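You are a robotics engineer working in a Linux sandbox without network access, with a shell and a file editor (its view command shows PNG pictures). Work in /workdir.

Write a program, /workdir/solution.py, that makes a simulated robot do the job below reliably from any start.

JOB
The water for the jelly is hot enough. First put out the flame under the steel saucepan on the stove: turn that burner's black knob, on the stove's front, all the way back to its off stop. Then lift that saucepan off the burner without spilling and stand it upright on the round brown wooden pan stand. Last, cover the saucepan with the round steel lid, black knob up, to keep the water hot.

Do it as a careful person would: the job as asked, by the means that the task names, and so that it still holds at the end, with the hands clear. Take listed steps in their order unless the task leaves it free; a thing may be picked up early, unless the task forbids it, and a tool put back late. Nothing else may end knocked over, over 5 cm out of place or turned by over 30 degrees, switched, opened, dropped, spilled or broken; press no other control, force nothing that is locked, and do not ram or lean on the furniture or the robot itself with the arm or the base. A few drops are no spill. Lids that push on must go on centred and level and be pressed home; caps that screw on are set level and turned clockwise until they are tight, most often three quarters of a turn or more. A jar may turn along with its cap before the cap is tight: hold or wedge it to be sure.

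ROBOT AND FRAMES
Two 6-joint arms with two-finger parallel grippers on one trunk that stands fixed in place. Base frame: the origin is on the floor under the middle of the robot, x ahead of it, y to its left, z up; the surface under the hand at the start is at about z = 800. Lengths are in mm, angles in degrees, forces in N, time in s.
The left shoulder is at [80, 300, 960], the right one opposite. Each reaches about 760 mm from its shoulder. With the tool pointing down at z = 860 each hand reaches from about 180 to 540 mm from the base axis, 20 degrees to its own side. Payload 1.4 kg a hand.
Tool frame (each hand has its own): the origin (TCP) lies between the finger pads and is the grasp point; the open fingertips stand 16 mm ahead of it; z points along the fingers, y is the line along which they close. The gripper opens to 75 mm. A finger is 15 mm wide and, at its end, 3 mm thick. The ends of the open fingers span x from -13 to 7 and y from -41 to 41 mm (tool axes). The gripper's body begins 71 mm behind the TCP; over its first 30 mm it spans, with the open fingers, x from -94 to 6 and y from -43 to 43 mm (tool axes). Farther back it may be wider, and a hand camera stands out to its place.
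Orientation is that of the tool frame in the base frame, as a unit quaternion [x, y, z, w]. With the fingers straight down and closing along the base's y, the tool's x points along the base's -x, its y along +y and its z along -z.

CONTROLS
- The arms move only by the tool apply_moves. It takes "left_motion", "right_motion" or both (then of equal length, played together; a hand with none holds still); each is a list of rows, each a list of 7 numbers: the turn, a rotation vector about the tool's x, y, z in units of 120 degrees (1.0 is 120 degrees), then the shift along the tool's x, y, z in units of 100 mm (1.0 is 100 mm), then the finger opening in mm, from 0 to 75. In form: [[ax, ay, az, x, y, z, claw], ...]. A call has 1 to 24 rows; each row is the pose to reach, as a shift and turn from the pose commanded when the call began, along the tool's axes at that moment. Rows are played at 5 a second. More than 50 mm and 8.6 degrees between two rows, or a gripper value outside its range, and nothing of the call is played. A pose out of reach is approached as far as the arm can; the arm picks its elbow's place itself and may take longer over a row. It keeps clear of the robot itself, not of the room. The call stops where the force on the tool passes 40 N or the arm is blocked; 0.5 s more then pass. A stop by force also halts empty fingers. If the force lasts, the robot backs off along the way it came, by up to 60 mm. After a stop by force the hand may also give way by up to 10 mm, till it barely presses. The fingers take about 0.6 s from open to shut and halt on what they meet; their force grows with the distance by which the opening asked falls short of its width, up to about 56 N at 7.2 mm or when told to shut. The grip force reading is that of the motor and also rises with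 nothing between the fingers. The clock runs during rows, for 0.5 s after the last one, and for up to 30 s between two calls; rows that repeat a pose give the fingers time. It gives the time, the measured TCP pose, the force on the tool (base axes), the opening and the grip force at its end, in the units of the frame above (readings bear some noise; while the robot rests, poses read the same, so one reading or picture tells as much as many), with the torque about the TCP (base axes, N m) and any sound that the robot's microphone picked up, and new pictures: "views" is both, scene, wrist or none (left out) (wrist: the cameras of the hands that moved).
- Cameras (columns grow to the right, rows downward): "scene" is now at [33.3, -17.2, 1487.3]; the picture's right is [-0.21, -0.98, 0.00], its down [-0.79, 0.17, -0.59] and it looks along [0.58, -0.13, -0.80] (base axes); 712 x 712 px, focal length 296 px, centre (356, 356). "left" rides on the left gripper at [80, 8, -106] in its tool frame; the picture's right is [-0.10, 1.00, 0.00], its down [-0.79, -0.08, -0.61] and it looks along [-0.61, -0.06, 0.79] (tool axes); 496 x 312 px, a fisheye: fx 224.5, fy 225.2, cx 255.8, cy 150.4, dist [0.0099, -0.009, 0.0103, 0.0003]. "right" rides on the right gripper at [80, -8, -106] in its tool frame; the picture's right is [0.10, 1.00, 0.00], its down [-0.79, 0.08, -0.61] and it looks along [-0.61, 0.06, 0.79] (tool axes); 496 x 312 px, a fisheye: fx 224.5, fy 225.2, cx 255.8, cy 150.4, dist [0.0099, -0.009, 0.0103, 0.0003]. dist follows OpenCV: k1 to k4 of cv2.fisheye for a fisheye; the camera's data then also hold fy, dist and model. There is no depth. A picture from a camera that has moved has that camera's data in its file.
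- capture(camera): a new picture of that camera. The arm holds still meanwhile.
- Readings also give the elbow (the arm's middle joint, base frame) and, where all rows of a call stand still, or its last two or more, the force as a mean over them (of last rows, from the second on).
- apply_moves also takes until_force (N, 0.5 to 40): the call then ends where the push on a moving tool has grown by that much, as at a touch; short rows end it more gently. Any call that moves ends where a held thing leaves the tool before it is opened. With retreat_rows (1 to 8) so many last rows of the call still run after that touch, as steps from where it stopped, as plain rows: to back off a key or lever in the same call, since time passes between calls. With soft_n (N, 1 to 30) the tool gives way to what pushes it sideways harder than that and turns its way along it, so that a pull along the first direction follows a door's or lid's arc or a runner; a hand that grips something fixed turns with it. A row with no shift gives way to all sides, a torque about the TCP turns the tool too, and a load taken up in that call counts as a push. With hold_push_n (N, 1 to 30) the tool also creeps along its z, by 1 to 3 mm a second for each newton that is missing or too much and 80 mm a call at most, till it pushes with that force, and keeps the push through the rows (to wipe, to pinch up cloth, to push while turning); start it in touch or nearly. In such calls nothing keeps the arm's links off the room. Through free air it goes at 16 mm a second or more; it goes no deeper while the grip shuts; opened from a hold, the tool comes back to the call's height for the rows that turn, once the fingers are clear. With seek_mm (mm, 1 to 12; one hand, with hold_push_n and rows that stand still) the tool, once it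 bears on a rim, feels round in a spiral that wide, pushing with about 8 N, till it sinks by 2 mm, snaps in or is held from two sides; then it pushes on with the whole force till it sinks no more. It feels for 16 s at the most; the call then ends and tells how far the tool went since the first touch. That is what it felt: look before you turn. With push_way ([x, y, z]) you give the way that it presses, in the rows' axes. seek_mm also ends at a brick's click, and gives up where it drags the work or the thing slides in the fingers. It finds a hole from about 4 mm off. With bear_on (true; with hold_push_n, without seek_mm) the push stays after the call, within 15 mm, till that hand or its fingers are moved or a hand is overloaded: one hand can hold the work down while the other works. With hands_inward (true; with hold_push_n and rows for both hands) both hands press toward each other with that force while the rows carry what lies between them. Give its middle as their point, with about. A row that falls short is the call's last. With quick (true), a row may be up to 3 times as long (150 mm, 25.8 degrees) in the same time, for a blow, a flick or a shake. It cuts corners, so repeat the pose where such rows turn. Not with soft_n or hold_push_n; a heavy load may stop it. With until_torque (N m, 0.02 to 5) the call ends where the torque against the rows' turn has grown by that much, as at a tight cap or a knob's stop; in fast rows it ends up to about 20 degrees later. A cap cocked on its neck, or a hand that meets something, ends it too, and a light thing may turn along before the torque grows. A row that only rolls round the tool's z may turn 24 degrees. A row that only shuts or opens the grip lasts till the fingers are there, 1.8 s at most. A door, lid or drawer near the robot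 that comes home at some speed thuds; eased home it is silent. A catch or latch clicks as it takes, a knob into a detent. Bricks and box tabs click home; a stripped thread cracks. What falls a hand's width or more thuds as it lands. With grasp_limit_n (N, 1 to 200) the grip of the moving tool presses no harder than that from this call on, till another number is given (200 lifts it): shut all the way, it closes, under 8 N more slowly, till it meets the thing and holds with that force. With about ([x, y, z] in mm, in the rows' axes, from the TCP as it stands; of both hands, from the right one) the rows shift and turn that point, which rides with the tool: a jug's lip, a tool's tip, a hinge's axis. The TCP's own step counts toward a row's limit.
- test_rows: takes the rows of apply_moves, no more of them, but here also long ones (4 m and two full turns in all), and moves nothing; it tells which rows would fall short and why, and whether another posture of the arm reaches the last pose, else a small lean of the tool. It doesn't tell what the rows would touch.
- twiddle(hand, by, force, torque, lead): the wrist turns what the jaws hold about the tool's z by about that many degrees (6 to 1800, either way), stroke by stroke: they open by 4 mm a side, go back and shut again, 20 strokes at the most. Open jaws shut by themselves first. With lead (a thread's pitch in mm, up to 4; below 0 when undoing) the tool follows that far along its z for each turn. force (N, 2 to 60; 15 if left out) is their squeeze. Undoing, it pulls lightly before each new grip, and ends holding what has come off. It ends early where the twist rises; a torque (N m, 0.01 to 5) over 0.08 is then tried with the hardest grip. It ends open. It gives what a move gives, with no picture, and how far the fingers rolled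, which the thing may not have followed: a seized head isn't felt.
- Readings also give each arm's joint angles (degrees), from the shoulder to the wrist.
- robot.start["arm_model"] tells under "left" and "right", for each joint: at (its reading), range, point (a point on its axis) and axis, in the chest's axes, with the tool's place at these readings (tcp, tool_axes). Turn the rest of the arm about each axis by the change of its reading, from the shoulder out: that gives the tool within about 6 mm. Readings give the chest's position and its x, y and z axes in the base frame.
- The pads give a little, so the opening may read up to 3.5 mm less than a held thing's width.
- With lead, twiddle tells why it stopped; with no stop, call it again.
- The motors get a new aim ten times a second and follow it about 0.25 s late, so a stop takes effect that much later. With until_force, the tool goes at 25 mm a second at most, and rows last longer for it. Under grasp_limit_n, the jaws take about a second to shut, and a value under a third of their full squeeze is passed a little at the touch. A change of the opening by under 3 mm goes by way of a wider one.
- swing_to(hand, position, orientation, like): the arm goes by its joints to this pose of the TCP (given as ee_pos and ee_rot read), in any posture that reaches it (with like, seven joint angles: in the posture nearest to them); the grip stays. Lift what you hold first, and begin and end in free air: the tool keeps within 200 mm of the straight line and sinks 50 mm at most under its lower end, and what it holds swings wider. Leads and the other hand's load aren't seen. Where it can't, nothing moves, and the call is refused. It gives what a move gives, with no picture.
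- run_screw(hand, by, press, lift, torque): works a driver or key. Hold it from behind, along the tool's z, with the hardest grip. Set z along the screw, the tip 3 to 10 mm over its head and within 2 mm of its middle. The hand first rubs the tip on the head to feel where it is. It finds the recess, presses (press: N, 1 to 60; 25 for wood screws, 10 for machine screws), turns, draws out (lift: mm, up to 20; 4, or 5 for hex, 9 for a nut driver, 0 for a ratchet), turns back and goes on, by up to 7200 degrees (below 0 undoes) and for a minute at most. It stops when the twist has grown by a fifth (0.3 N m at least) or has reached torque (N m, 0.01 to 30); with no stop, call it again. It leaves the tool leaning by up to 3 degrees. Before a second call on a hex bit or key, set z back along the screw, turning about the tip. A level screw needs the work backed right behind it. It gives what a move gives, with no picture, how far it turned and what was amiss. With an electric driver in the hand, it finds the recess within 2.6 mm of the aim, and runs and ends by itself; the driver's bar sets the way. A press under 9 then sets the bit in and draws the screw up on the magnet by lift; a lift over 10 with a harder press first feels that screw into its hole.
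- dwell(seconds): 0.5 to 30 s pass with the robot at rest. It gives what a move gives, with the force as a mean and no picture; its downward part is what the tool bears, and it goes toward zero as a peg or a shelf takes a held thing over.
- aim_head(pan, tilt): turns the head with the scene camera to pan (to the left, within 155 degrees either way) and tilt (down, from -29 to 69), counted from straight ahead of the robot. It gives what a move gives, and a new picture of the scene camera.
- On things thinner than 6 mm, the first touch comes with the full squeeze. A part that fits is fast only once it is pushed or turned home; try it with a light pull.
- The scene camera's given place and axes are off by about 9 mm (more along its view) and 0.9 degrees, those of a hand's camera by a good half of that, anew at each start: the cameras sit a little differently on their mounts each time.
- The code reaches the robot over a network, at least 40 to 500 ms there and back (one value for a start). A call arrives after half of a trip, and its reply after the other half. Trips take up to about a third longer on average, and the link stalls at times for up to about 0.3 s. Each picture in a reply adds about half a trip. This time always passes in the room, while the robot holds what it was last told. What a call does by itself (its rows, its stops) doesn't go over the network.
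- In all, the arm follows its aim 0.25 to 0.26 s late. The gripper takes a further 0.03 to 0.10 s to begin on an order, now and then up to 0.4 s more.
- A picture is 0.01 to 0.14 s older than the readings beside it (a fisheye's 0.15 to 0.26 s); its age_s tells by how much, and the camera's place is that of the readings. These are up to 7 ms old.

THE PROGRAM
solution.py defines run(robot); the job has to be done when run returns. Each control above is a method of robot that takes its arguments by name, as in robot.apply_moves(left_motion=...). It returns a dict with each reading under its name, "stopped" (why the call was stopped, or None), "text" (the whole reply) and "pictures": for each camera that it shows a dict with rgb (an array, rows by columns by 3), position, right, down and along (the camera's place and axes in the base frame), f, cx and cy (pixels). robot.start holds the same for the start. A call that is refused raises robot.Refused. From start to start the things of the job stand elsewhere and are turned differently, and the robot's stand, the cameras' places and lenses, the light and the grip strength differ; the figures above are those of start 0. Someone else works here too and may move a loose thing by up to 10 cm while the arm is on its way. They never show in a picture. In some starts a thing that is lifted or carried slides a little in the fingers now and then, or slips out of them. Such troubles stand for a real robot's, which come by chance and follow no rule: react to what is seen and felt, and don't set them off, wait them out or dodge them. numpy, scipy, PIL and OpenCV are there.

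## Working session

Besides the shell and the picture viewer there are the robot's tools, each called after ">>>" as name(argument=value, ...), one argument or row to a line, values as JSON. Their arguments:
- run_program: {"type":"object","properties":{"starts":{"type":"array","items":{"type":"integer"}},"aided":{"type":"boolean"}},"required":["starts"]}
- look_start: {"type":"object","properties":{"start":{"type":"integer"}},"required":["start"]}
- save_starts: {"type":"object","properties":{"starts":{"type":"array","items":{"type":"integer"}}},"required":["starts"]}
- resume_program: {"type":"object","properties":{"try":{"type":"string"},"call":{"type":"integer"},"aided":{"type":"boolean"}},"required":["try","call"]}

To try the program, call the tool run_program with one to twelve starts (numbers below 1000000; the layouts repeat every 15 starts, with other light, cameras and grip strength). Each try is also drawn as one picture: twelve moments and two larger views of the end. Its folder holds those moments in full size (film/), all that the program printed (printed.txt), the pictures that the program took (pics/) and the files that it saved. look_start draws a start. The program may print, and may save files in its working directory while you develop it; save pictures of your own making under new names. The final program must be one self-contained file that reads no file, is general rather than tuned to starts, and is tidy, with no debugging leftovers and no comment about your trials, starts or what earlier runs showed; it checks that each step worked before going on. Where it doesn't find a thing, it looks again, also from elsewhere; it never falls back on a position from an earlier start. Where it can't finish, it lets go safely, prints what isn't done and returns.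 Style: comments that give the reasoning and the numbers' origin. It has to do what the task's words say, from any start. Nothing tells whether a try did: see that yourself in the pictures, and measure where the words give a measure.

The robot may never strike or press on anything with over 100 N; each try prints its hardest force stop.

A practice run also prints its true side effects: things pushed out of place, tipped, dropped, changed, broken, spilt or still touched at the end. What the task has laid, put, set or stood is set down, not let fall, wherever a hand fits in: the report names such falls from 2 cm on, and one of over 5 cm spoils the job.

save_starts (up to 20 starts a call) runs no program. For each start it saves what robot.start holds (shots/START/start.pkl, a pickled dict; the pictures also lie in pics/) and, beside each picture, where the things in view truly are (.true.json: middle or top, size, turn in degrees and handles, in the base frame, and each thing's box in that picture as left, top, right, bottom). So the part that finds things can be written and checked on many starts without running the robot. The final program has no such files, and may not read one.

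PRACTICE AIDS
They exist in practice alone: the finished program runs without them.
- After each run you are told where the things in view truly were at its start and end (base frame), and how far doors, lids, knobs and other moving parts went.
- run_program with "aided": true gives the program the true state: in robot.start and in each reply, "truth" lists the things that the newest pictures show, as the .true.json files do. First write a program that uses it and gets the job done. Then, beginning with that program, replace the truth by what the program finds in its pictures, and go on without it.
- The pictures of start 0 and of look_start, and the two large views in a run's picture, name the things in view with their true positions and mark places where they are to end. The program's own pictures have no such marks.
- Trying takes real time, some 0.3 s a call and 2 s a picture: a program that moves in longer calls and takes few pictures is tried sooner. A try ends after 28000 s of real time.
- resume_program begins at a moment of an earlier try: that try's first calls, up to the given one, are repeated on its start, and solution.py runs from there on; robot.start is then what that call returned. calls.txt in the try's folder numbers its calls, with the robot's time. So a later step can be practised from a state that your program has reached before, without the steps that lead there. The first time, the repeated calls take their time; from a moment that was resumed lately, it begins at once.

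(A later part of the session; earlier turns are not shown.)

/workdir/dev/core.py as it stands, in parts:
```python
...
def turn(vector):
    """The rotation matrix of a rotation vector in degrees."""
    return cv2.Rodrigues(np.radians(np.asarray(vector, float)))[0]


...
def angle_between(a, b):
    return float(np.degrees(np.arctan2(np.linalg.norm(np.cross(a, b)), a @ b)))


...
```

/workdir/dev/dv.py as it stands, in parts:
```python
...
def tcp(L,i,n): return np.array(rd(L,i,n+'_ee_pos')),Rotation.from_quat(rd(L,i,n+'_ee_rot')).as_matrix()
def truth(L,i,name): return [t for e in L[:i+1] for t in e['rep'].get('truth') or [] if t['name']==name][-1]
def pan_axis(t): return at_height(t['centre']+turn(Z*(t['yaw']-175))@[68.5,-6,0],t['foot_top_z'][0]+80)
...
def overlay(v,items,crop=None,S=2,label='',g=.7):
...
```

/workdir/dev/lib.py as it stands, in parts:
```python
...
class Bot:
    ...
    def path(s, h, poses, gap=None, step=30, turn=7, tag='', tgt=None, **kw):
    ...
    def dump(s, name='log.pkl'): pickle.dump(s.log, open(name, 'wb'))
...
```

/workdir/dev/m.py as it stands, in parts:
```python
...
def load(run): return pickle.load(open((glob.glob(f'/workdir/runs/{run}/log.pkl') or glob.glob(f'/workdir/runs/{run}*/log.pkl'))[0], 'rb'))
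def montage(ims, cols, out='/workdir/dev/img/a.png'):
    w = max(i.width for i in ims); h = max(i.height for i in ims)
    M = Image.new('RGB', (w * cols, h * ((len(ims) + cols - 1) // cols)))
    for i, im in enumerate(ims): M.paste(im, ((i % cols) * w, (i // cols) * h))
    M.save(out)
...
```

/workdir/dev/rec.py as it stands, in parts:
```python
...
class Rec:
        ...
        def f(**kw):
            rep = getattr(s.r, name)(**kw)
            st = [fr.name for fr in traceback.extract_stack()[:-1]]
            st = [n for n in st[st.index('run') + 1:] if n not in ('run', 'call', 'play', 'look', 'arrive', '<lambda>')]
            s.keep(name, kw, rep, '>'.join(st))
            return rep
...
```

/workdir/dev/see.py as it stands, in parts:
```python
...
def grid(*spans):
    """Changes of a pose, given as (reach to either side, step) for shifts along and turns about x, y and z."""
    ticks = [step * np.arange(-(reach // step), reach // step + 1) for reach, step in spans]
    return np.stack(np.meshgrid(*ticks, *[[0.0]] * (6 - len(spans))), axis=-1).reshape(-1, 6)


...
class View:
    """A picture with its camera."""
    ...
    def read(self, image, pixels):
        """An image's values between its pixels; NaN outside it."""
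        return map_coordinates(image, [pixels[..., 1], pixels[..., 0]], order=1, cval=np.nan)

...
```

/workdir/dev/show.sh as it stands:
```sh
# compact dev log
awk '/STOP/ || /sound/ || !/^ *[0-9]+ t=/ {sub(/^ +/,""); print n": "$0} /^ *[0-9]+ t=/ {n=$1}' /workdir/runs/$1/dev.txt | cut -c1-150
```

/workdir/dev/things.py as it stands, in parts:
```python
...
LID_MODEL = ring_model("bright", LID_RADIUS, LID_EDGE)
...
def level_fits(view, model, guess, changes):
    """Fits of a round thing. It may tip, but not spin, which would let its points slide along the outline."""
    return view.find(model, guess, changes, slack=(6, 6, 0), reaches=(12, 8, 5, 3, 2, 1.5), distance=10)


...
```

```bash
cd /workdir/dev; python3 - <<'E'
import pickle, numpy as np
L=pickle.load(open('/workdir/runs/020_start31/log.pkl','rb'))
for i in range(70,79):
    r=L[i]['rep']
    if 'right_joint angles' not in r: continue
    print(i,L[i]['name'],r['right_joint angles'],r['right_ee_pos'], r.get('right_elbow'))
    for k in r:
        if 'reach' in k: print('   ',k,r[k])
    print('   ', [l for l in r['text'].split('\n') if 'row' in l or 'reach' in l])
print(L[0]['rep']['arm_model']['right']['range'])
E
cat m.py; cat t36.py; cat t37.py
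```

```text
70 apply_moves [-5.6, -0.5, 0.0, 168.8, -39.3, 25.7, 55.2] [273.7, -154.7, 905.0] [78.1, -302.0, 1224.1]
    []
72 apply_moves [-5.3, -0.6, 0.0, 168.8, -39.4, 26.8, 53.1] [275.2, -154.8, 902.1] [77.0, -302.0, 1224.0]
    []
73 apply_moves [-20.4, -9.6, 0.0, 161.8, 6.4, 18.6, 20.7] [253.6, -198.6, 911.9] [36.9, -291.9, 1220.3]
    right hand out of reach, approached as far as the arm can row 3 (row 3: the arm would meet the robot's body; short by 17.0 mm and 0.0 degrees)
    ["right hand out of reach, approached as far as the arm can: row 3 (row 3: the arm would meet the robot's body; short by 17.0 mm and 0.0 degrees)"]
74 apply_moves [-20.4, -9.6, 0.0, 161.8, 6.4, 18.6, 20.7] [253.5, -198.6, 911.8] [38.0, -291.9, 1220.1]
    []
75 apply_moves [-20.4, -9.6, 0.0, 161.8, 6.5, 18.6, 20.7] [253.5, -198.6, 911.8] [38.0, -291.9, 1220.1]
    right hand out of reach, approached as far as the arm can row 1 (row 1: the arm would meet the robot's body; short by 23.0 mm and 0.0 degrees)
    ["right hand out of reach, approached as far as the arm can: row 1 (row 1: the arm would meet the robot's body; short by 23.0 mm and 0.0 degrees)"]
76 apply_moves [-20.4, -9.6, 0.0, 161.8, 6.5, 18.7, 20.6] [253.5, -198.6, 911.8] [36.9, -292.0, 1220.1]
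    right hand out of reach, approached as far as the arm can row 1 (row 1: the arm would meet the robot's body; short by 21.0 mm and 0.0 degrees)
    ["right hand out of reach, approached as far as the arm can: row 1 (row 1: the arm would meet the robot's body; short by 21.0 mm and 0.0 degrees)"]
77 swing_to [-44.9, -8.1, 0.0, 108.0, 56.0, 89.7, 0.0] [267.7, -505.6, 1001.2] [48.0, -288.1, 1221.0]
    []
[[-148.0, 173.0], [-88.0, 118.0], [0.0, 0.0], [2.0, 175.0], [-88.0, 88.0], [2.0, 178.0], [-118.0, 118.0]]
import sys, pickle, glob, numpy as np
from PIL import Image, ImageDraw
def load(run): return pickle.load(open((glob.glob(f'/workdir/runs/{run}/log.pkl') or glob.glob(f'/workdir/runs/{run}*/log.pkl'))[0], 'rb'))
def montage(ims, cols, out='/workdir/dev/img/a.png'):
    w = max(i.width for i in ims); h = max(i.height for i in ims)
    M = Image.new('RGB', (w * cols, h * ((len(ims) + cols - 1) // cols)))
    for i, im in enumerate(ims): M.paste(im, ((i % cols) * w, (i // cols) * h))
    M.save(out)
def pil(rgb, sc=1, g=.7, crop=None, label=''):
    im = Image.fromarray(np.asarray(rgb).astype(np.uint8))
    if crop: im = im.crop(crop)
    im = im.resize((int(im.width * sc), int(im.height * sc)), Image.BICUBIC).point(lambda v: int(255 * (v / 255) ** g))
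    ImageDraw.Draw(im).text((3, 3), label, fill=(255, 255, 0)); return im
if __name__ == '__main__':  # cols scale gamma run:idx,idx[@crop] ...
    cols, sc, g = int(sys.argv[1]), float(sys.argv[2]), float(sys.argv[3]); ims = []
    for a in sys.argv[4:]:
        crop = None
        if '@' in a: a, c = a.split('@'); crop = tuple(map(int, c.split(',')))
        run, idx = a.split(':'); L = load(run)
        for i in idx.split(','):
            for k, p in L[int(i)]['rep']['pictures'].items(): ims.append(pil(p['rgb'], sc, g, crop, f'{run}:{i} {k}'))
    montage(ims, cols)
exec(open('dv.py').read()); exec(open('job.py').read())
import json,sys
TRUTH={}; note=lambda *a:None
class R0:
    def __init__(s,st): s.start=st
def layout(n):
    st=pickle.load(open(f'../shots/{n}/start.pkl','rb')); rig=Rig(R0(st))
    T={t['name']:t for f in ('scene','left','right') for t in json.load(open(f'../shots/{n}/pics/000_{f}.true.json'))['things']}
    lid=at_height(T['saucepan lid']['centre'],828); S=at_height(T['wooden pan stand']['centre'],893); pan=pan_axis(T['steel saucepan']),turn(Z*177.3)
    k=Known(); k.burner=pan[0]
    plan=HeldPan(rig.right,pan,hand_at_handle(pan)); tobe=plan.pan_at(plan.resting_state(S))
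    return rig,k,lid,pan,tobe
def short(p): return f"{p.rating:4.0f}{p.arm.side[0]}{angle_between(p.tool[:,2],Z)-90:.0f}"
if __name__=='__main__':
  for n in range(15):
    rig,k,lid,pan,tobe=layout(n); t0=time.time()
    print(n,lid[:2],short(plan_cover(rig,k,lid,tobe)),'|',end='')
    for a in range(0,360,45):
        l=lid+80*turn(Z*a)@X
        ok=l[0]>k.burner[0]-495+50 and l[0]<k.burner[0]-170-78 and apart(l,tobe[0])>150
        print(short(plan_cover(rig,k,l,tobe)) if ok else '   -   ',end=' ')
    print(f'{time.time()-t0:.0f}s',flush=True)
__name__='x'; exec(open('t36.py').read())
for n in range(15):
    rig,k,lid,pan,tobe=layout(n); arm=rig.right
    h=HeldPan(arm,pan,hand_at_handle(pan)); joints=arm.solve(h.hand); s=''
    for turned in range(-40,141,10):
        state=np.r_[tobe[0],turned,1]; j=arm.solve(h.hand_at(state),joints)
        if j is None: s+='   -  '; continue
        joints=j; room=min((j-arm.low).min(),(arm.high-j).min())
        s+=f"{abs(h.levers(state,j)[3:]).max():4.0f}{'!' if room<8 else ' '} "
    print(f'{n:2d}',s,round(bearing(tobe[1][:,0])-177.3)%360)
print('  ',''.join(f'{t:4d}  ' for t in range(-40,141,10)))
```

```bash
cd /workdir/dev; sh show.sh 020_start28 | tail -32; ls ../runs/020_start28 ../runs/020_start28/film
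```

```text
65: stand [ 0.1 -1.2  0. ]
66: TRUE pan axis [441.1 196.8] handle [434.  47. 907.] tilt 0 yaw -95.0 z [813.0, 928.0]
70: rim at end [-0.7 -1.4 80. ]
70: TRUE pan axis [441.1 196.8] handle [434.  47. 907.] tilt 0 yaw -95.0 z [813.0, 928.0]
70: TRUE wooden pan stand [444.0, 198.0, 806.0] 0 [800.0, 813.0]
72: plan 6 right [(40, 31), (40, 52)]
75: fit [0.88, 0.88, 0.88]
78: fit [0.75, 0.75, 0.74]
78: seat [436.2 201.4 906.6] [-0.8 -2.4 56.9]
80: fit [0.72, 0.72, 0.72]
80: seat [435.8 203.6 906.3] [-1.5 -2.6 56.9]
84: fit [0.92, 0.92, 0.91]
87: fit [0.91, 0.91, 0.91]
89: fit [0.94, 0.94, 0.94]
91: fit [0.92, 0.92, 0.92]
91: lid in tool [-1.5  0.1  6.7] [-1.9 -1.  57. ]
91: TRUE saucepan lid [401.0, -92.0, 816.0] 0 [800.0, 833.0]
94: fit [0.85, 0.51, 0.51]
95: pan meanwhile [-0. -0.  0.]
97: fit [0.74, 0.74, 0.44]
97: held [1.9 0.4 4.9] 2.175964368212634
97: TRUE saucepan lid [443.0, 196.0, 979.0] 0 [962.0, 996.0]
101: fit [0.91, 0.63, 0.4]
101: held [2.7 0.3 5.1] 1.7226466267664404
101: TRUE saucepan lid [442.0, 202.0, 941.0] 1 [923.0, 958.0]
107: TRUE saucepan lid [444.0, 202.0, 910.0] 2 [891.0, 928.0]
108: TRUE saucepan lid [444.0, 202.0, 909.0] 2 [890.0, 929.0]
109: fit [0.85, 0.8, 0.69]
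109: laid [-0.5  0.1  4.7] 2.5376815694308648
113: lid at end [ 6.5  7.9 26. ]
113: TRUE saucepan lid [444.0, 202.0, 909.0] 2 [890.0, 929.0]
113: TRUE pan axis [441.1 196.8] handle [434.  47. 907.] tilt 0 yaw -95.0 z [813.0, 928.0]
../runs/020_start28:
calls.txt
dev.txt
film
film.png
log.pkl
pics
printed.txt
solution.py

../runs/020_start28/film:
00_0s.png
01_14s.png
02_31s.png
03_55s.png
04_76s.png
05_83s.png
06_100s.png
07_110s.png
08_119s.png
09_142s.png
10_165s.png
11_183s.png
```

```bash
cd /workdir/dev; rm -f img/a.png; python3 m.py 2 1.6 0.8 020_start28:78,80,101,109; cat dv.py
```

```text
exec(open('core.py').read()); exec(open('see.py').read()); exec(open('things.py').read())
from m import *
import time
np.set_printoptions(precision=1, suppress=True, linewidth=200)
def rd(L,i,key): return [e['rep'][key] for e in L[:i+1] if key in e['rep']][-1]
def tcp(L,i,n): return np.array(rd(L,i,n+'_ee_pos')),Rotation.from_quat(rd(L,i,n+'_ee_rot')).as_matrix()
def truth(L,i,name): return [t for e in L[:i+1] for t in e['rep'].get('truth') or [] if t['name']==name][-1]
def pan_axis(t): return at_height(t['centre']+turn(Z*(t['yaw']-175))@[68.5,-6,0],t['foot_top_z'][0]+80)
def finger_shift(L,i,n):
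    g=rd(L,i,n+'_finger_gap')/2; p,R=tcp(L,i,n); v=View(L[i]['rep']['pictures'][n])
    s,(q,_)=v.find(fingers_model(2*g),(p,R),grid(*[(14,1.5)]*3),tries=1)[0]
    return (q-p)@R
def overlay(v,items,crop=None,S=2,label='',g=.7):
    crop=crop or (0,0,v.grey.shape[1],v.grey.shape[0])
    im=pil(v.camera['rgb'],S,g,crop,label); d=ImageDraw.Draw(im)
    for model,pose in items:
        for kind,pts,tg in v.outline(model,pose):
            for q in (v.trace(pts,tg,pose)[0]+.5-crop[:2])*S:
                if np.isfinite(q).all(): d.ellipse([q[0]-1,q[1]-1,q[0]+1,q[1]+1],fill=dict(dark='red',line='lime',brown='yellow',bright='magenta',black='cyan')[kind])
    return im
```

View /workdir/dev/img/a.png

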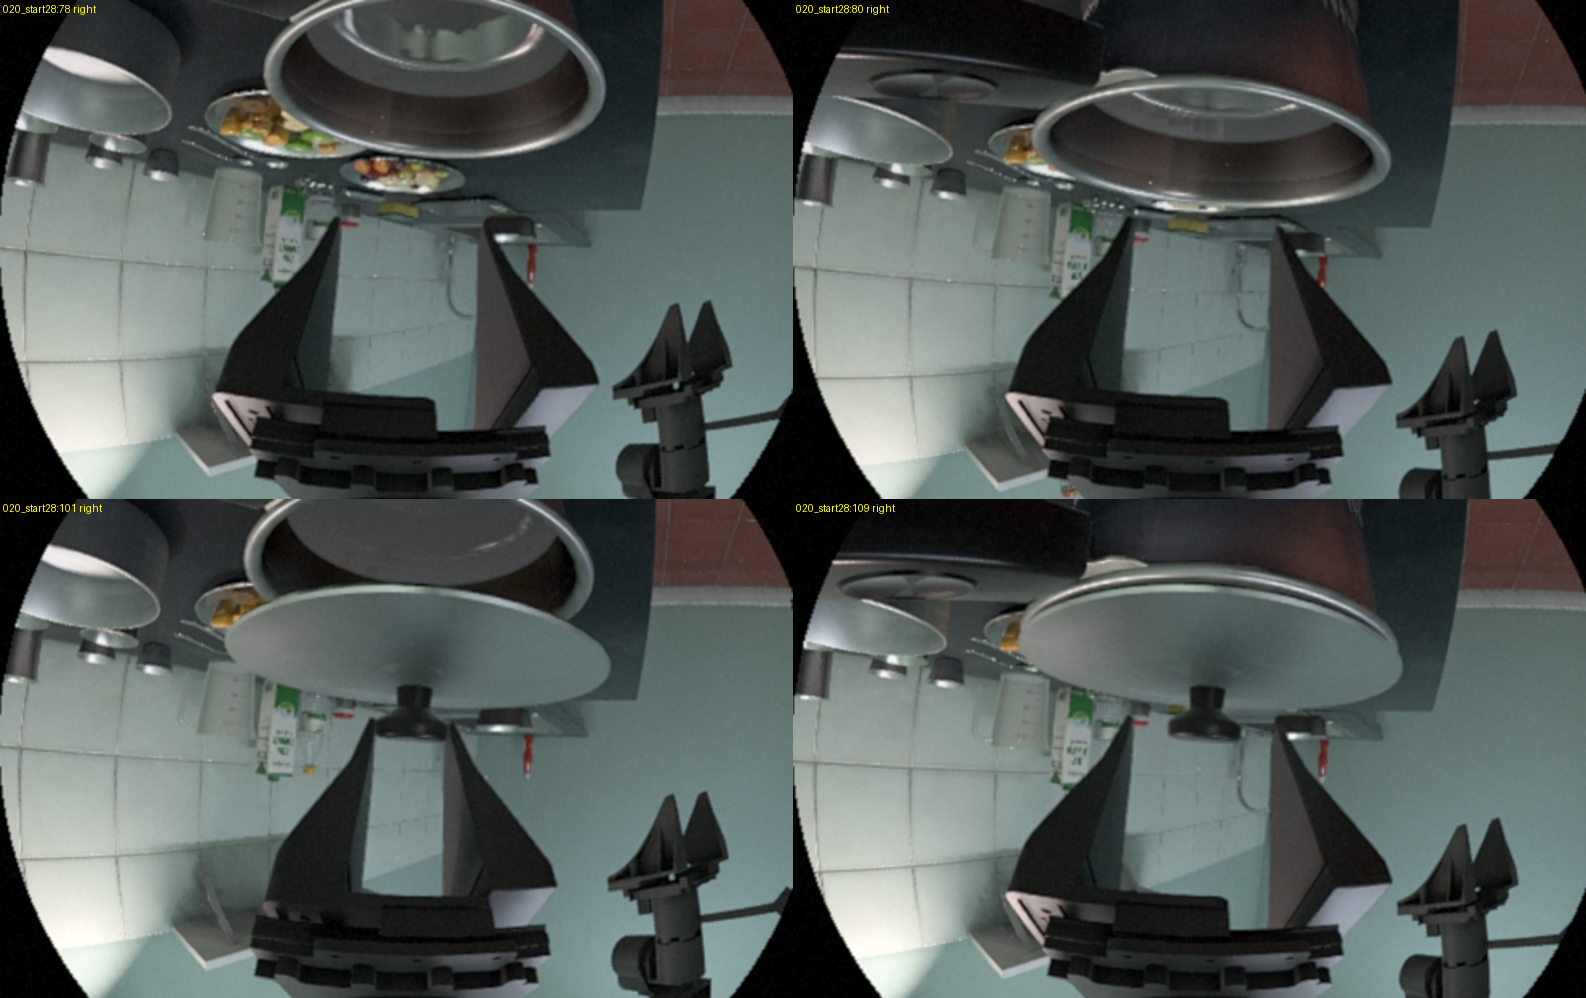

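```bash
cd /workdir/dev; cat > t43.py <<'E'
import re,glob,os,numpy as np
np.set_printoptions(precision=1,suppress=True)
num=lambda s:np.array([float(x) for x in re.findall(r'-?[\d.]+',s)])
for d in sorted(glob.glob('/workdir/runs/0*_start*')):
    if not os.path.exists(d+'/dev.txt'): continue
    t=open(d+'/dev.txt').read(); g=lambda p:re.findall(p,t)
    if not g(r'laid (.*)') or not g(r'plan (.*)'): continue
    plan=g(r'plan (.*)')[-1]; pn=num(plan); yaw=np.radians(pn[-1]); a=np.array([np.cos(yaw),np.sin(yaw)]); b=np.array([-a[1],a[0]])
    lid=num(g(r'TRUE saucepan lid (.*)')[-1]); pan=num(g(r'TRUE pan axis (\[.*?\])')[-1]); laid=[num(x) for x in g(r'laid (.*)')]
    off=lid[:2]-pan; m=laid[-1]
    # true lid just before release
    print(os.path.basename(d),plan.split(' [')[0],'pitch',pn[-2],'true',np.array([off@a,off@b]),'z',lid[2],'tilt',lid[3],'meas',np.array([m[:2]@a,m[:2]@b,m[2]]),round(m[3],1),'n',len(laid),'seatfit',g(r'fit \[([\d.]+).*\n\s+seat'))
E
python3 t43.py
```

```text
015_start0 16 right pitch 50.0 true [ 2.4 -1.5] z 907.0 tilt 0.0 meas [1.9 0.6 2.6] 0.7 n 1 seatfit ['0.78', '0.87', '0.77', '0.87']
015_start7 20 left pitch 55.0 true [ 1.3 -2.2] z 907.0 tilt 0.0 meas [ 1.9 -0.1  1.6] 0.8 n 1 seatfit ['0.8', '0.87']
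016_start10 11 right pitch 45.0 true [1.9 0.5] z 907.0 tilt 0.0 meas [1.9 0.9 2.4] 0.5 n 1 seatfit ['0.72', '0.85']
016_start3 20 left pitch 55.0 true [ 1.2 -0.1] z 907.0 tilt 0.0 meas [2.6 0.7 2.2] 0.9 n 1 seatfit ['0.87', '0.98', '0.87', '0.97']
018_start3 16 left pitch 55.0 true [0.9 1.1] z 907.0 tilt 0.0 meas [2.1 0.5 2. ] 0.3 n 1 seatfit ['0.89', '0.98', '0.83', '0.98']
018_start5 1 left pitch 40.0 true [ 4.2 -0.5] z 907.0 tilt 0.0 meas [2.4 0.5 2.7] 0.7 n 1 seatfit ['0.79', '0.91']
018_start7 20 left pitch 55.0 true [ 2.4 -0.2] z 907.0 tilt 0.0 meas [ 1.9 -0.7  2.1] 0.2 n 1 seatfit ['0.82', '0.92', '0.82', '0.91']
018_start9 -18 left pitch 60.0 true [ 1.3 -0.4] z 907.0 tilt 0.0 meas [ 0.9 -0.2  2.1] 0.5 n 1 seatfit ['0.88', '0.95']
019_start20 18 left pitch 70.0 true [ 1.  -2.8] z 907.0 tilt 0.0 meas [ 0.3 -0.7  2.7] 0.7 n 1 seatfit ['0.93', '0.88']
019_start21 16 left pitch 50.0 true [ 4.4 -0.7] z 907.0 tilt 0.0 meas [1.2 0.  1.1] 1.0 n 1 seatfit ['0.66', '0.77', '0.8', '0.93']
019_start22 20 left pitch 55.0 true [ 1.3 -2.8] z 907.0 tilt 0.0 meas [2.4 0.1 1.3] 0.9 n 1 seatfit ['0.77', '0.81']
019_start23 18 right pitch 60.0 true [ 0.9 -2.6] z 907.0 tilt 0.0 meas [1.7 0.2 1.9] 0.2 n 1 seatfit ['0.8', '0.92']
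019_start24 20 left pitch 55.0 true [2.  1.6] z 907.0 tilt 0.0 meas [1.1 0.5 1.5] 0.9 n 1 seatfit ['0.84', '0.91']
019_start26 14 left pitch 55.0 true [2.9 0.9] z 907.0 tilt 0.0 meas [ 2.3 -0.3  2. ] 0.7 n 1 seatfit ['0.78', '0.88']
019_start27 20 right pitch 55.0 true [ 2.1 -2.8] z 907.0 tilt 0.0 meas [2.6 0.6 2. ] 0.6 n 1 seatfit ['0.82', '0.91']
020_start25 16 right pitch 50.0 true [ 1.4 -2.2] z 907.0 tilt 0.0 meas [1.4 0.6 2.2] 0.6 n 1 seatfit ['0.74', '0.86']
020_start28 6 right pitch 40.0 true [5.9 0.9] z 909.0 tilt 2.0 meas [-0.2  0.5  4.7] 2.5 n 1 seatfit ['0.75', '0.72']
020_start29 16 right pitch 50.0 true [1.3 3.2] z 907.0 tilt 0.0 meas [2.  0.2 2.7] 0.5 n 1 seatfit ['0.74', '0.85']
020_start30 1 right pitch 45.0 true [ 4.6 -3.2] z 907.0 tilt 0.0 meas [2.2 1.5 2.7] 1.5 n 1 seatfit ['0.79', '0.84', '0.78', '0.88']
020_start32 16 left pitch 50.0 true [ 3.4 -2.4] z 907.0 tilt 0.0 meas [ 1.8 -0.3  1.9] 0.6 n 1 seatfit ['0.8', '0.92']
020_start33 20 left pitch 55.0 true [ 2.6 -0.1] z 907.0 tilt 0.0 meas [ 3.6 -0.1  2.3] 0.8 n 1 seatfit ['0.76', '0.94']
020_start34 20 right pitch 55.0 true [ 1.7 -0.2] z 907.0 tilt 0.0 meas [2.6 0.8 2.2] 0.7 n 1 seatfit ['0.79', '0.93']
```

```bash
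cd /workdir/dev; cat > t44.py <<'E'
exec(open('dv.py').read()); note=lambda *a:None
import re,sys
def seatviews(run):
    L=load(run); out=[]
    for i,e in enumerate(L):
        if 'see_seat' in e['who'] and e['rep'].get('pictures'): out.append(i)
    side=list(L[out[0]]['rep']['pictures'])[0]
    t=open(glob.glob(f'/workdir/runs/{run}/dev.txt')[0]).read()
    eyes=[np.array([float(x) for x in s.split()]) for s in re.findall(r'eye \[(.*?)\]',t)]
    eye=eyes[0] if side=='left' else eyes[-1]
    seats=[np.array([float(x) for x in s.split()]) for s in re.findall(r'seat \[(.*?)\]',t)]
    V=lambda i:View(L[i]['rep']['pictures'][side],tcp(L,i,side)[1]@eye)
    last=[i for i,e in enumerate(L) if e['who']=='cover_pan>see_level>see' and e['rep'].get('pictures')][-1]
    return L,V,out,seats,last
if __name__=='__main__':
  ims=[]
  for run in sys.argv[1:]:
    L,V,out,seats,last=seatviews(run)
    v=V(out[-1]); f=level_fits(v,rim_model,(seats[-1],UPRIGHT),grid((16,16/12),(16,16/12),(8,2)))
    print([(round(s,2),p[0],p[1][:,2]*57) for s,p in f])
    ims.append(overlay(v,[(rim_model,f[0][1])],(100,0,420,170),3,run))
    v=V(last); f=level_fits(v,LID_MODEL,(seats[-1]+26*Z,UPRIGHT),grid((16,16/12),(16,16/12),(8,2)))
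    print([(round(s,2),p[0],p[1][:,2]*57) for s,p in f])
    ims.append(overlay(v,[(LID_MODEL,f[0][1])],(100,0,420,170),3,run))
  montage(ims,2)
E
rm -f img/a.png; python3 t44.py 020_start28 020_start30 019_start21
```

```text
[(0.73, array([434. , 200.6, 908.3]), array([-0.8, -1.2, 57. ])), (0.72, array([435.7, 203.6, 906.3]), array([-1.5, -2.6, 56.9])), (0.59, array([432.8, 190.7, 911.3]), array([-0.6, -0.3, 57. ]))]
[(0.84, array([435.9, 204.3, 937.8]), array([-2. , -3.6, 56.8])), (0.8, array([435.9, 204.3, 937.8]), array([-2. , -3.6, 56.8])), (0.43, array([438.1, 206.4, 929.2]), array([-0.4, -0.4, 57. ]))]
[(0.88, array([381.6, 154.3, 897.8]), array([-1.1,  1.2, 57. ])), (0.88, array([381.6, 154.4, 897.8]), array([-1.2,  1.2, 57. ])), (0.88, array([381.6, 154.4, 897.8]), array([-1.1,  1.1, 57. ]))]
[(0.81, array([381.1, 157.5, 926.5]), array([-2.6,  0.7, 56.9])), (0.79, array([381.1, 157.5, 926.5]), array([-2.6,  0.7, 56.9])), (0.79, array([381.1, 157.6, 926.5]), array([-2.6,  0.7, 56.9]))]Traceback (most recent call last):
  File "/workdir/dev/t44.py", line 19, in <module>
    v=V(out[-1]); f=level_fits(v,rim_model,(seats[-1],UPRIGHT),grid((16,16/12),(16,16/12),(8,2)))
  File "/workdir/dev/t44.py", line 12, in <lambda>
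    V=lambda i:View(L[i]['rep']['pictures'][side],tcp(L,i,side)[1]@eye)
                    ~~~~~~~~~~~~~~~~~~~~~~~^^^^^^
KeyError: 'right'
```

View /workdir/dev/img/a.png

```text
The path /workdir/dev/img/a.png does not exist. Please provide a valid path.
```

```bash
cd /workdir/dev; sed -i "s/side=list(L\[out\[0\]\]/side=list(L[out[-1]]/" t44.py; rm -f img/a.png; python3 t44.py 020_start28 020_start30 019_start21
```

```text
[(0.73, array([434. , 200.6, 908.3]), array([-0.8, -1.2, 57. ])), (0.72, array([435.7, 203.6, 906.3]), array([-1.5, -2.6, 56.9])), (0.59, array([432.8, 190.7, 911.3]), array([-0.6, -0.3, 57. ]))]
[(0.84, array([435.9, 204.3, 937.8]), array([-2. , -3.6, 56.8])), (0.8, array([435.9, 204.3, 937.8]), array([-2. , -3.6, 56.8])), (0.43, array([438.1, 206.4, 929.2]), array([-0.4, -0.4, 57. ]))]
[(0.88, array([381.6, 154.3, 897.8]), array([-1.1,  1.2, 57. ])), (0.88, array([381.6, 154.4, 897.8]), array([-1.2,  1.2, 57. ])), (0.88, array([381.6, 154.4, 897.8]), array([-1.1,  1.1, 57. ]))]
[(0.81, array([381.1, 157.5, 926.5]), array([-2.6,  0.7, 56.9])), (0.79, array([381.1, 157.5, 926.5]), array([-2.6,  0.7, 56.9])), (0.79, array([381.1, 157.6, 926.5]), array([-2.6,  0.7, 56.9]))]
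[(0.93, array([361.6, 203.7, 906.3]), array([-2.8, -0.1, 56.9])), (0.93, array([361.6, 203.7, 906.3]), array([-2.9, -0.1, 56.9])), (0.92, array([361.6, 203.7, 906.3]), array([-2.8, -0.2, 56.9]))]
[(0.79, array([361.5, 203.3, 933.3]), array([-3.3,  0.7, 56.9])), (0.75, array([361.7, 203.3, 933.4]), array([-3.2,  0.7, 56.9])), (0.52, array([357.5, 211.1, 938. ]), array([-0.3,  0.6, 57. ]))]
```

View /workdir/dev/img/a.png

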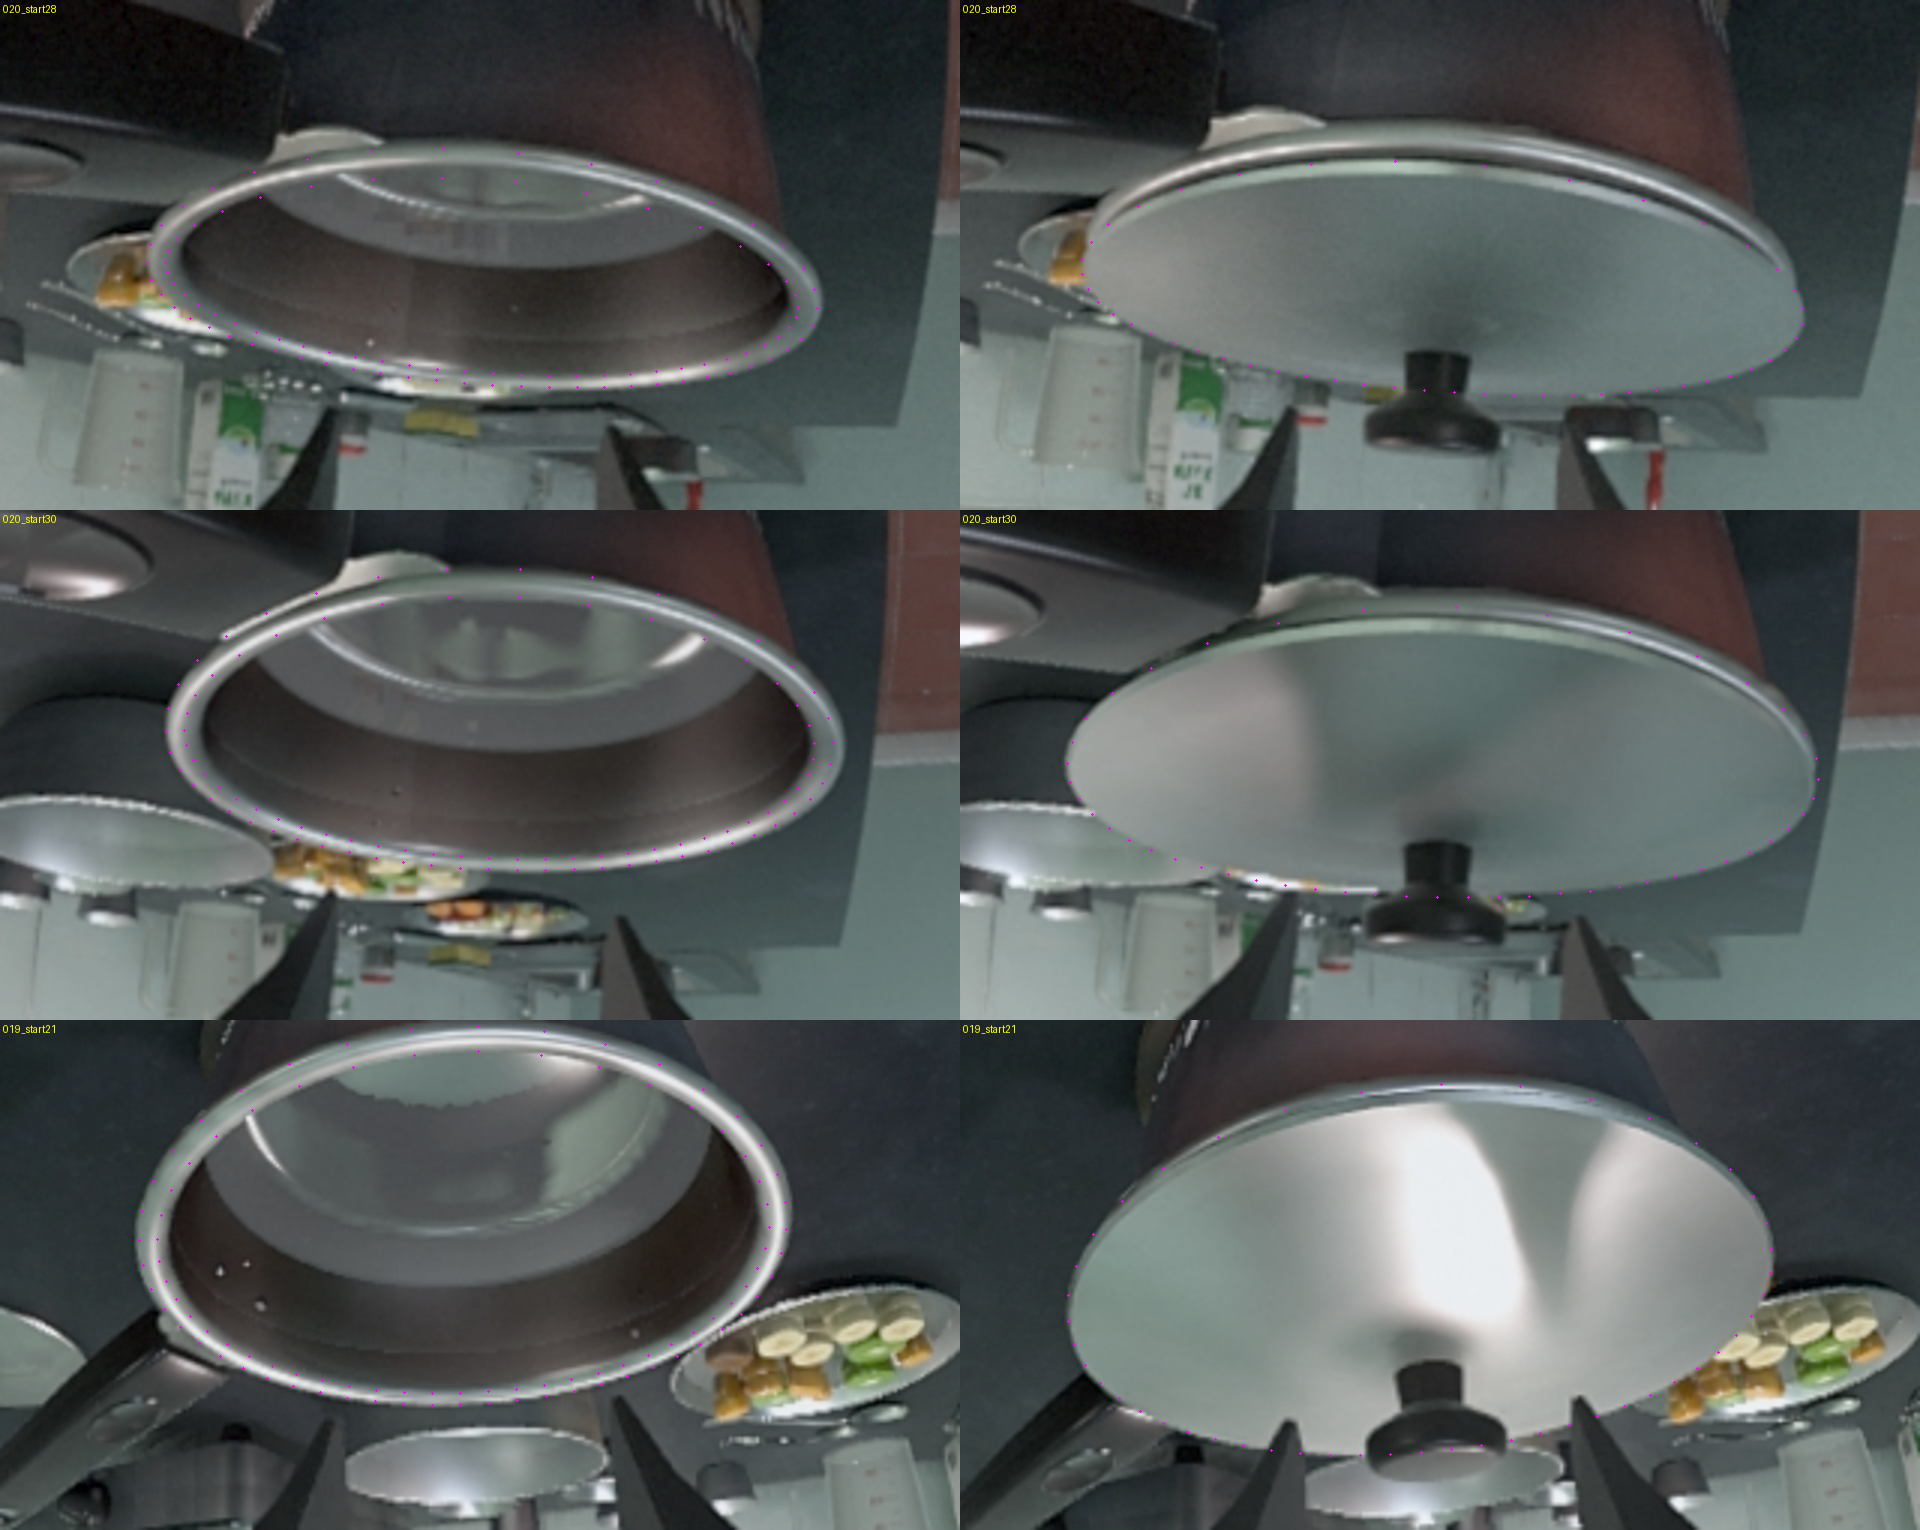

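```bash
cd /workdir/dev; cat > t45.py <<'E'
__name__='x'; exec(open('t44.py').read())
import os
num=lambda s:np.array([float(x) for x in re.findall(r'-?[\d.]+',s)])
D=[]
for d in sorted(glob.glob('/workdir/runs/0*_start*')):
    if not os.path.exists(d+'/dev.txt'): continue
    t=open(d+'/dev.txt').read(); g=lambda p:re.findall(p,t)
    if not g(r'laid (.*)') or not g(r'plan (.*)'): continue
    run=os.path.basename(d); L,V,out,seats,last=seatviews(run)
    side=list(L[last]['rep']['pictures'])[0]
    eyes=[num(s) for s in g(r'eye \[(.*?)\]')]; eye=eyes[0] if side=='left' else eyes[-1]
    pn=num(g(r'plan (.*)')[-1]); lid=truth(L,last,'saucepan lid')['centre']; pan=pan_axis(truth(L,last,'steel saucepan'))
    pk=lambda i:(L[i]['rep']['pictures'][side],tcp(L,i,side)[1]@eye)
    D.append(dict(run=run,pitch=pn[-2],yaw=pn[-1],off=np.array(lid[:2])-pan[:2],dz=lid[2]-907,seat=seats[-1],views=[pk(i) for i in out[-3:]],last=pk(last)))
pickle.dump(D,open('seat.pkl','wb')); print(len(D))
E
python3 t45.py
cat > t46.py <<'E'
exec(open('dv.py').read()); note=lambda *a:None
D=pickle.load(open('seat.pkl','rb'))
old=View.contrast
def logc(self,kind,pixels,normals):
    if kind!='bright': return old(self,kind,pixels,normals)
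    if not hasattr(self,'lg'): self.lg=100*np.log(self.grey+10)
    return np.nan_to_num((self.read(self.lg,pixels-1.5*normals)-self.read(self.lg,pixels+1.5*normals))/STEP)
G=grid((16,16/12),(16,16/12),(8,2))
res=[]
for d in D:
    a=turn(Z*d['yaw']); row=[]; s=f"{d['run']:12s} {d['pitch']:.0f}"
    for name,c,STEP in (('old',old,0),('log',logc,15),('log',logc,30)):
        View.contrast=c
        sl,lid=level_fits(View(*d['last']),LID_MODEL,(d['seat']+26*Z,UPRIGHT),G)[0]
        want=lid[0]-np.r_[d['off'],26+d['dz']]
        for v in d['views'][1:]:
            sp,p=level_fits(View(*v),rim_model,(d['seat'],UPRIGHT),G)[0]
            e=(p[0]-want)@a; row.append(e); s+=f" {sp:.2f}({e[0]:4.1f},{e[2]:4.1f})"
        s+=f' t{angle_between(lid[1][:,2],p[1][:,2]):.1f} |'
    print(s,flush=True); res.append(row)
res=np.array(res); print(res.mean(0).T); print(res.std(0).T)
E
python3 t46.py
```

```text
22
015_start0   50 0.76( 0.7,-2.2) 0.87( 1.1,-2.5) t0.7 | 0.70( 1.1,-0.9) 0.89( 0.6,-1.7) t1.4 | 0.68( 1.1,-0.9) 0.84( 0.6,-1.6) t1.4 |
015_start7   55 0.80(-0.8,-1.8) 0.87(-1.3,-1.6) t0.8 | 0.77( 0.9,-2.6) 0.85(-1.1,-1.8) t1.2 | 0.75( 1.0,-2.7) 0.82(-1.2,-1.7) t1.2 |
016_start10  45 0.71( 1.1,-2.3) 0.85( 1.0,-2.4) t0.5 | 0.70( 1.0,-1.3) 0.87( 1.8,-2.8) t0.1 | 0.71( 0.9,-1.3) 0.84( 2.2,-3.1) t0.1 |
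016_start3   55 0.87(-2.6,-2.6) 0.96(-1.4,-2.2) t0.9 | 0.85(-2.3,-1.9) 0.94(-1.5,-1.4) t0.3 | 0.84(-2.3,-1.9) 0.91(-1.5,-1.4) t0.3 |
018_start3   55 0.83(-2.9,-1.9) 0.98(-1.7,-2.0) t0.3 | 0.79(-2.7,-2.5) 0.95(-1.6,-2.2) t0.2 | 0.79(-2.7,-2.5) 0.92(-2.5,-1.6) t0.5 |
018_start5   40 0.79( 1.0,-2.4) 0.92( 1.6,-2.5) t0.7 | 0.68( 3.2,-3.3) 0.83( 3.5,-3.5) t0.4 | 0.66( 5.0,-2.7) 0.80( 5.1,-2.8) t1.5 |
018_start7   55 0.82(-0.4,-1.9) 0.91(-0.2,-2.1) t0.2 | 0.75( 0.6,-2.5) 0.75( 2.6,-5.1) t1.1 | 0.74( 0.7,-2.5) 0.73( 3.1,-5.4) t1.5 |
018_start9   60 0.88(-0.4,-2.1) 0.95(-0.2,-2.1) t0.5 | 0.72( 2.9,-6.7) 0.75( 3.5,-6.1) t1.0 | 0.69( 3.0,-6.8) 0.73( 4.0,-6.5) t1.3 |
019_start20  70 0.93( 0.4,-2.7) 0.88( 0.6,-2.7) t0.7 | 0.79( 0.1,-2.2) 0.82( 0.9,-3.4) t1.4 | 0.76(-0.0,-2.0) 0.71( 0.6,-3.0) t1.7 |
019_start21  50 0.79( 5.7,-1.2) 0.93( 4.3,-1.0) t1.0 | 0.79( 7.4,-1.5) 0.88( 4.5,-1.1) t1.2 | 0.74( 6.7,-1.2) 0.88( 4.0,-0.8) t1.3 |
019_start22  55 0.78( 0.1,-1.7) 0.81(-0.6,-1.3) t0.9 | 0.76( 1.2,-2.6) 0.81( 1.4,-2.4) t0.5 | 0.74( 1.2,-2.6) 0.77( 1.3,-2.5) t0.4 |
019_start23  60 0.80(-1.0,-2.0) 0.92(-0.7,-1.9) t0.2 | 0.79(-0.3,-2.1) 0.91(-0.6,-2.0) t0.1 | 0.78(-0.6,-1.7) 0.90(-0.6,-2.0) t0.1 |
019_start24  55 0.83( 0.6,-1.5) 0.92( 0.7,-1.5) t0.9 | 0.77( 2.8,-2.5) 0.86( 0.7,-1.8) t1.5 | 0.69( 0.3,-1.5) 0.82( 0.7,-1.8) t1.5 |
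019_start26  55 0.78( 0.8,-1.7) 0.89( 0.6,-1.9) t0.6 | 0.74( 2.7,-3.0) 0.83( 0.9,-2.2) t1.4 | 0.72( 2.7,-3.0) 0.83( 0.9,-2.1) t1.4 |
019_start27  55 0.82(-2.3,-1.8) 0.91(-1.5,-1.9) t0.6 | 0.81(-1.9,-1.7) 0.89(-1.3,-2.0) t0.5 | 0.81(-1.9,-1.7) 0.87(-1.2,-2.0) t0.5 |
020_start25  50 0.77( 0.5,-2.3) 0.88( 0.9,-2.1) t0.5 | 0.79( 0.7,-1.8) 0.81( 4.2,-4.3) t1.0 | 0.76( 0.6,-1.9) 0.78( 4.2,-4.3) t1.0 |
020_start28  40 0.75( 4.1,-3.2) 0.73( 2.1,-1.6) t2.8 | 0.72( 4.2,-3.5) 0.76( 7.0,-4.0) t1.1 | 0.70( 4.3,-3.5) 0.74( 7.1,-4.0) t1.1 |
020_start29  50 0.74( 3.6,-2.8) 0.85( 2.3,-2.6) t0.5 | 0.74( 4.7,-2.8) 0.83( 2.5,-2.5) t0.3 | 0.73( 4.7,-2.8) 0.82( 2.5,-2.5) t0.3 |
020_start30  45 0.79( 1.8,-1.9) 0.88( 2.6,-2.7) t1.5 | 0.79( 2.0,-1.0) 0.89( 2.1,-1.8) t2.3 | 0.78( 1.3,-1.5) 0.87( 1.3,-2.3) t1.8 |
020_start32  50 0.80( 2.2,-1.6) 0.92( 1.9,-1.9) t0.6 | 0.78( 4.3,-2.5) 0.88( 2.0,-2.0) t1.0 | 0.76( 4.2,-2.5) 0.87( 1.6,-1.8) t0.9 |
020_start33  55 0.76(-2.9,-2.2) 0.94(-1.8,-2.3) t0.8 | 0.74(-2.4,-2.6) 0.91(-2.0,-2.3) t0.6 | 0.75(-1.5,-2.2) 0.88(-1.2,-1.8) t0.3 |
020_start34  55 0.79( 0.2,-1.9) 0.93(-0.2,-2.2) t0.7 | 0.79( 1.5,-1.7) 0.92( 0.7,-1.7) t0.3 | 0.78( 1.5,-1.6) 0.91( 0.7,-1.7) t0.3 |
[[ 0.4  0.5  1.4  1.4  1.4  1.5]
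 [-0.4 -0.6 -0.1 -0.4 -0.1 -0.4]
 [-2.1 -2.1 -2.4 -2.6 -2.3 -2.6]]
[[2.1 1.6 2.5 2.2 2.4 2.4]
 [2.9 1.9 2.8 1.7 2.8 1.7]
 [0.5 0.4 1.1 1.2 1.2 1.3]]
```

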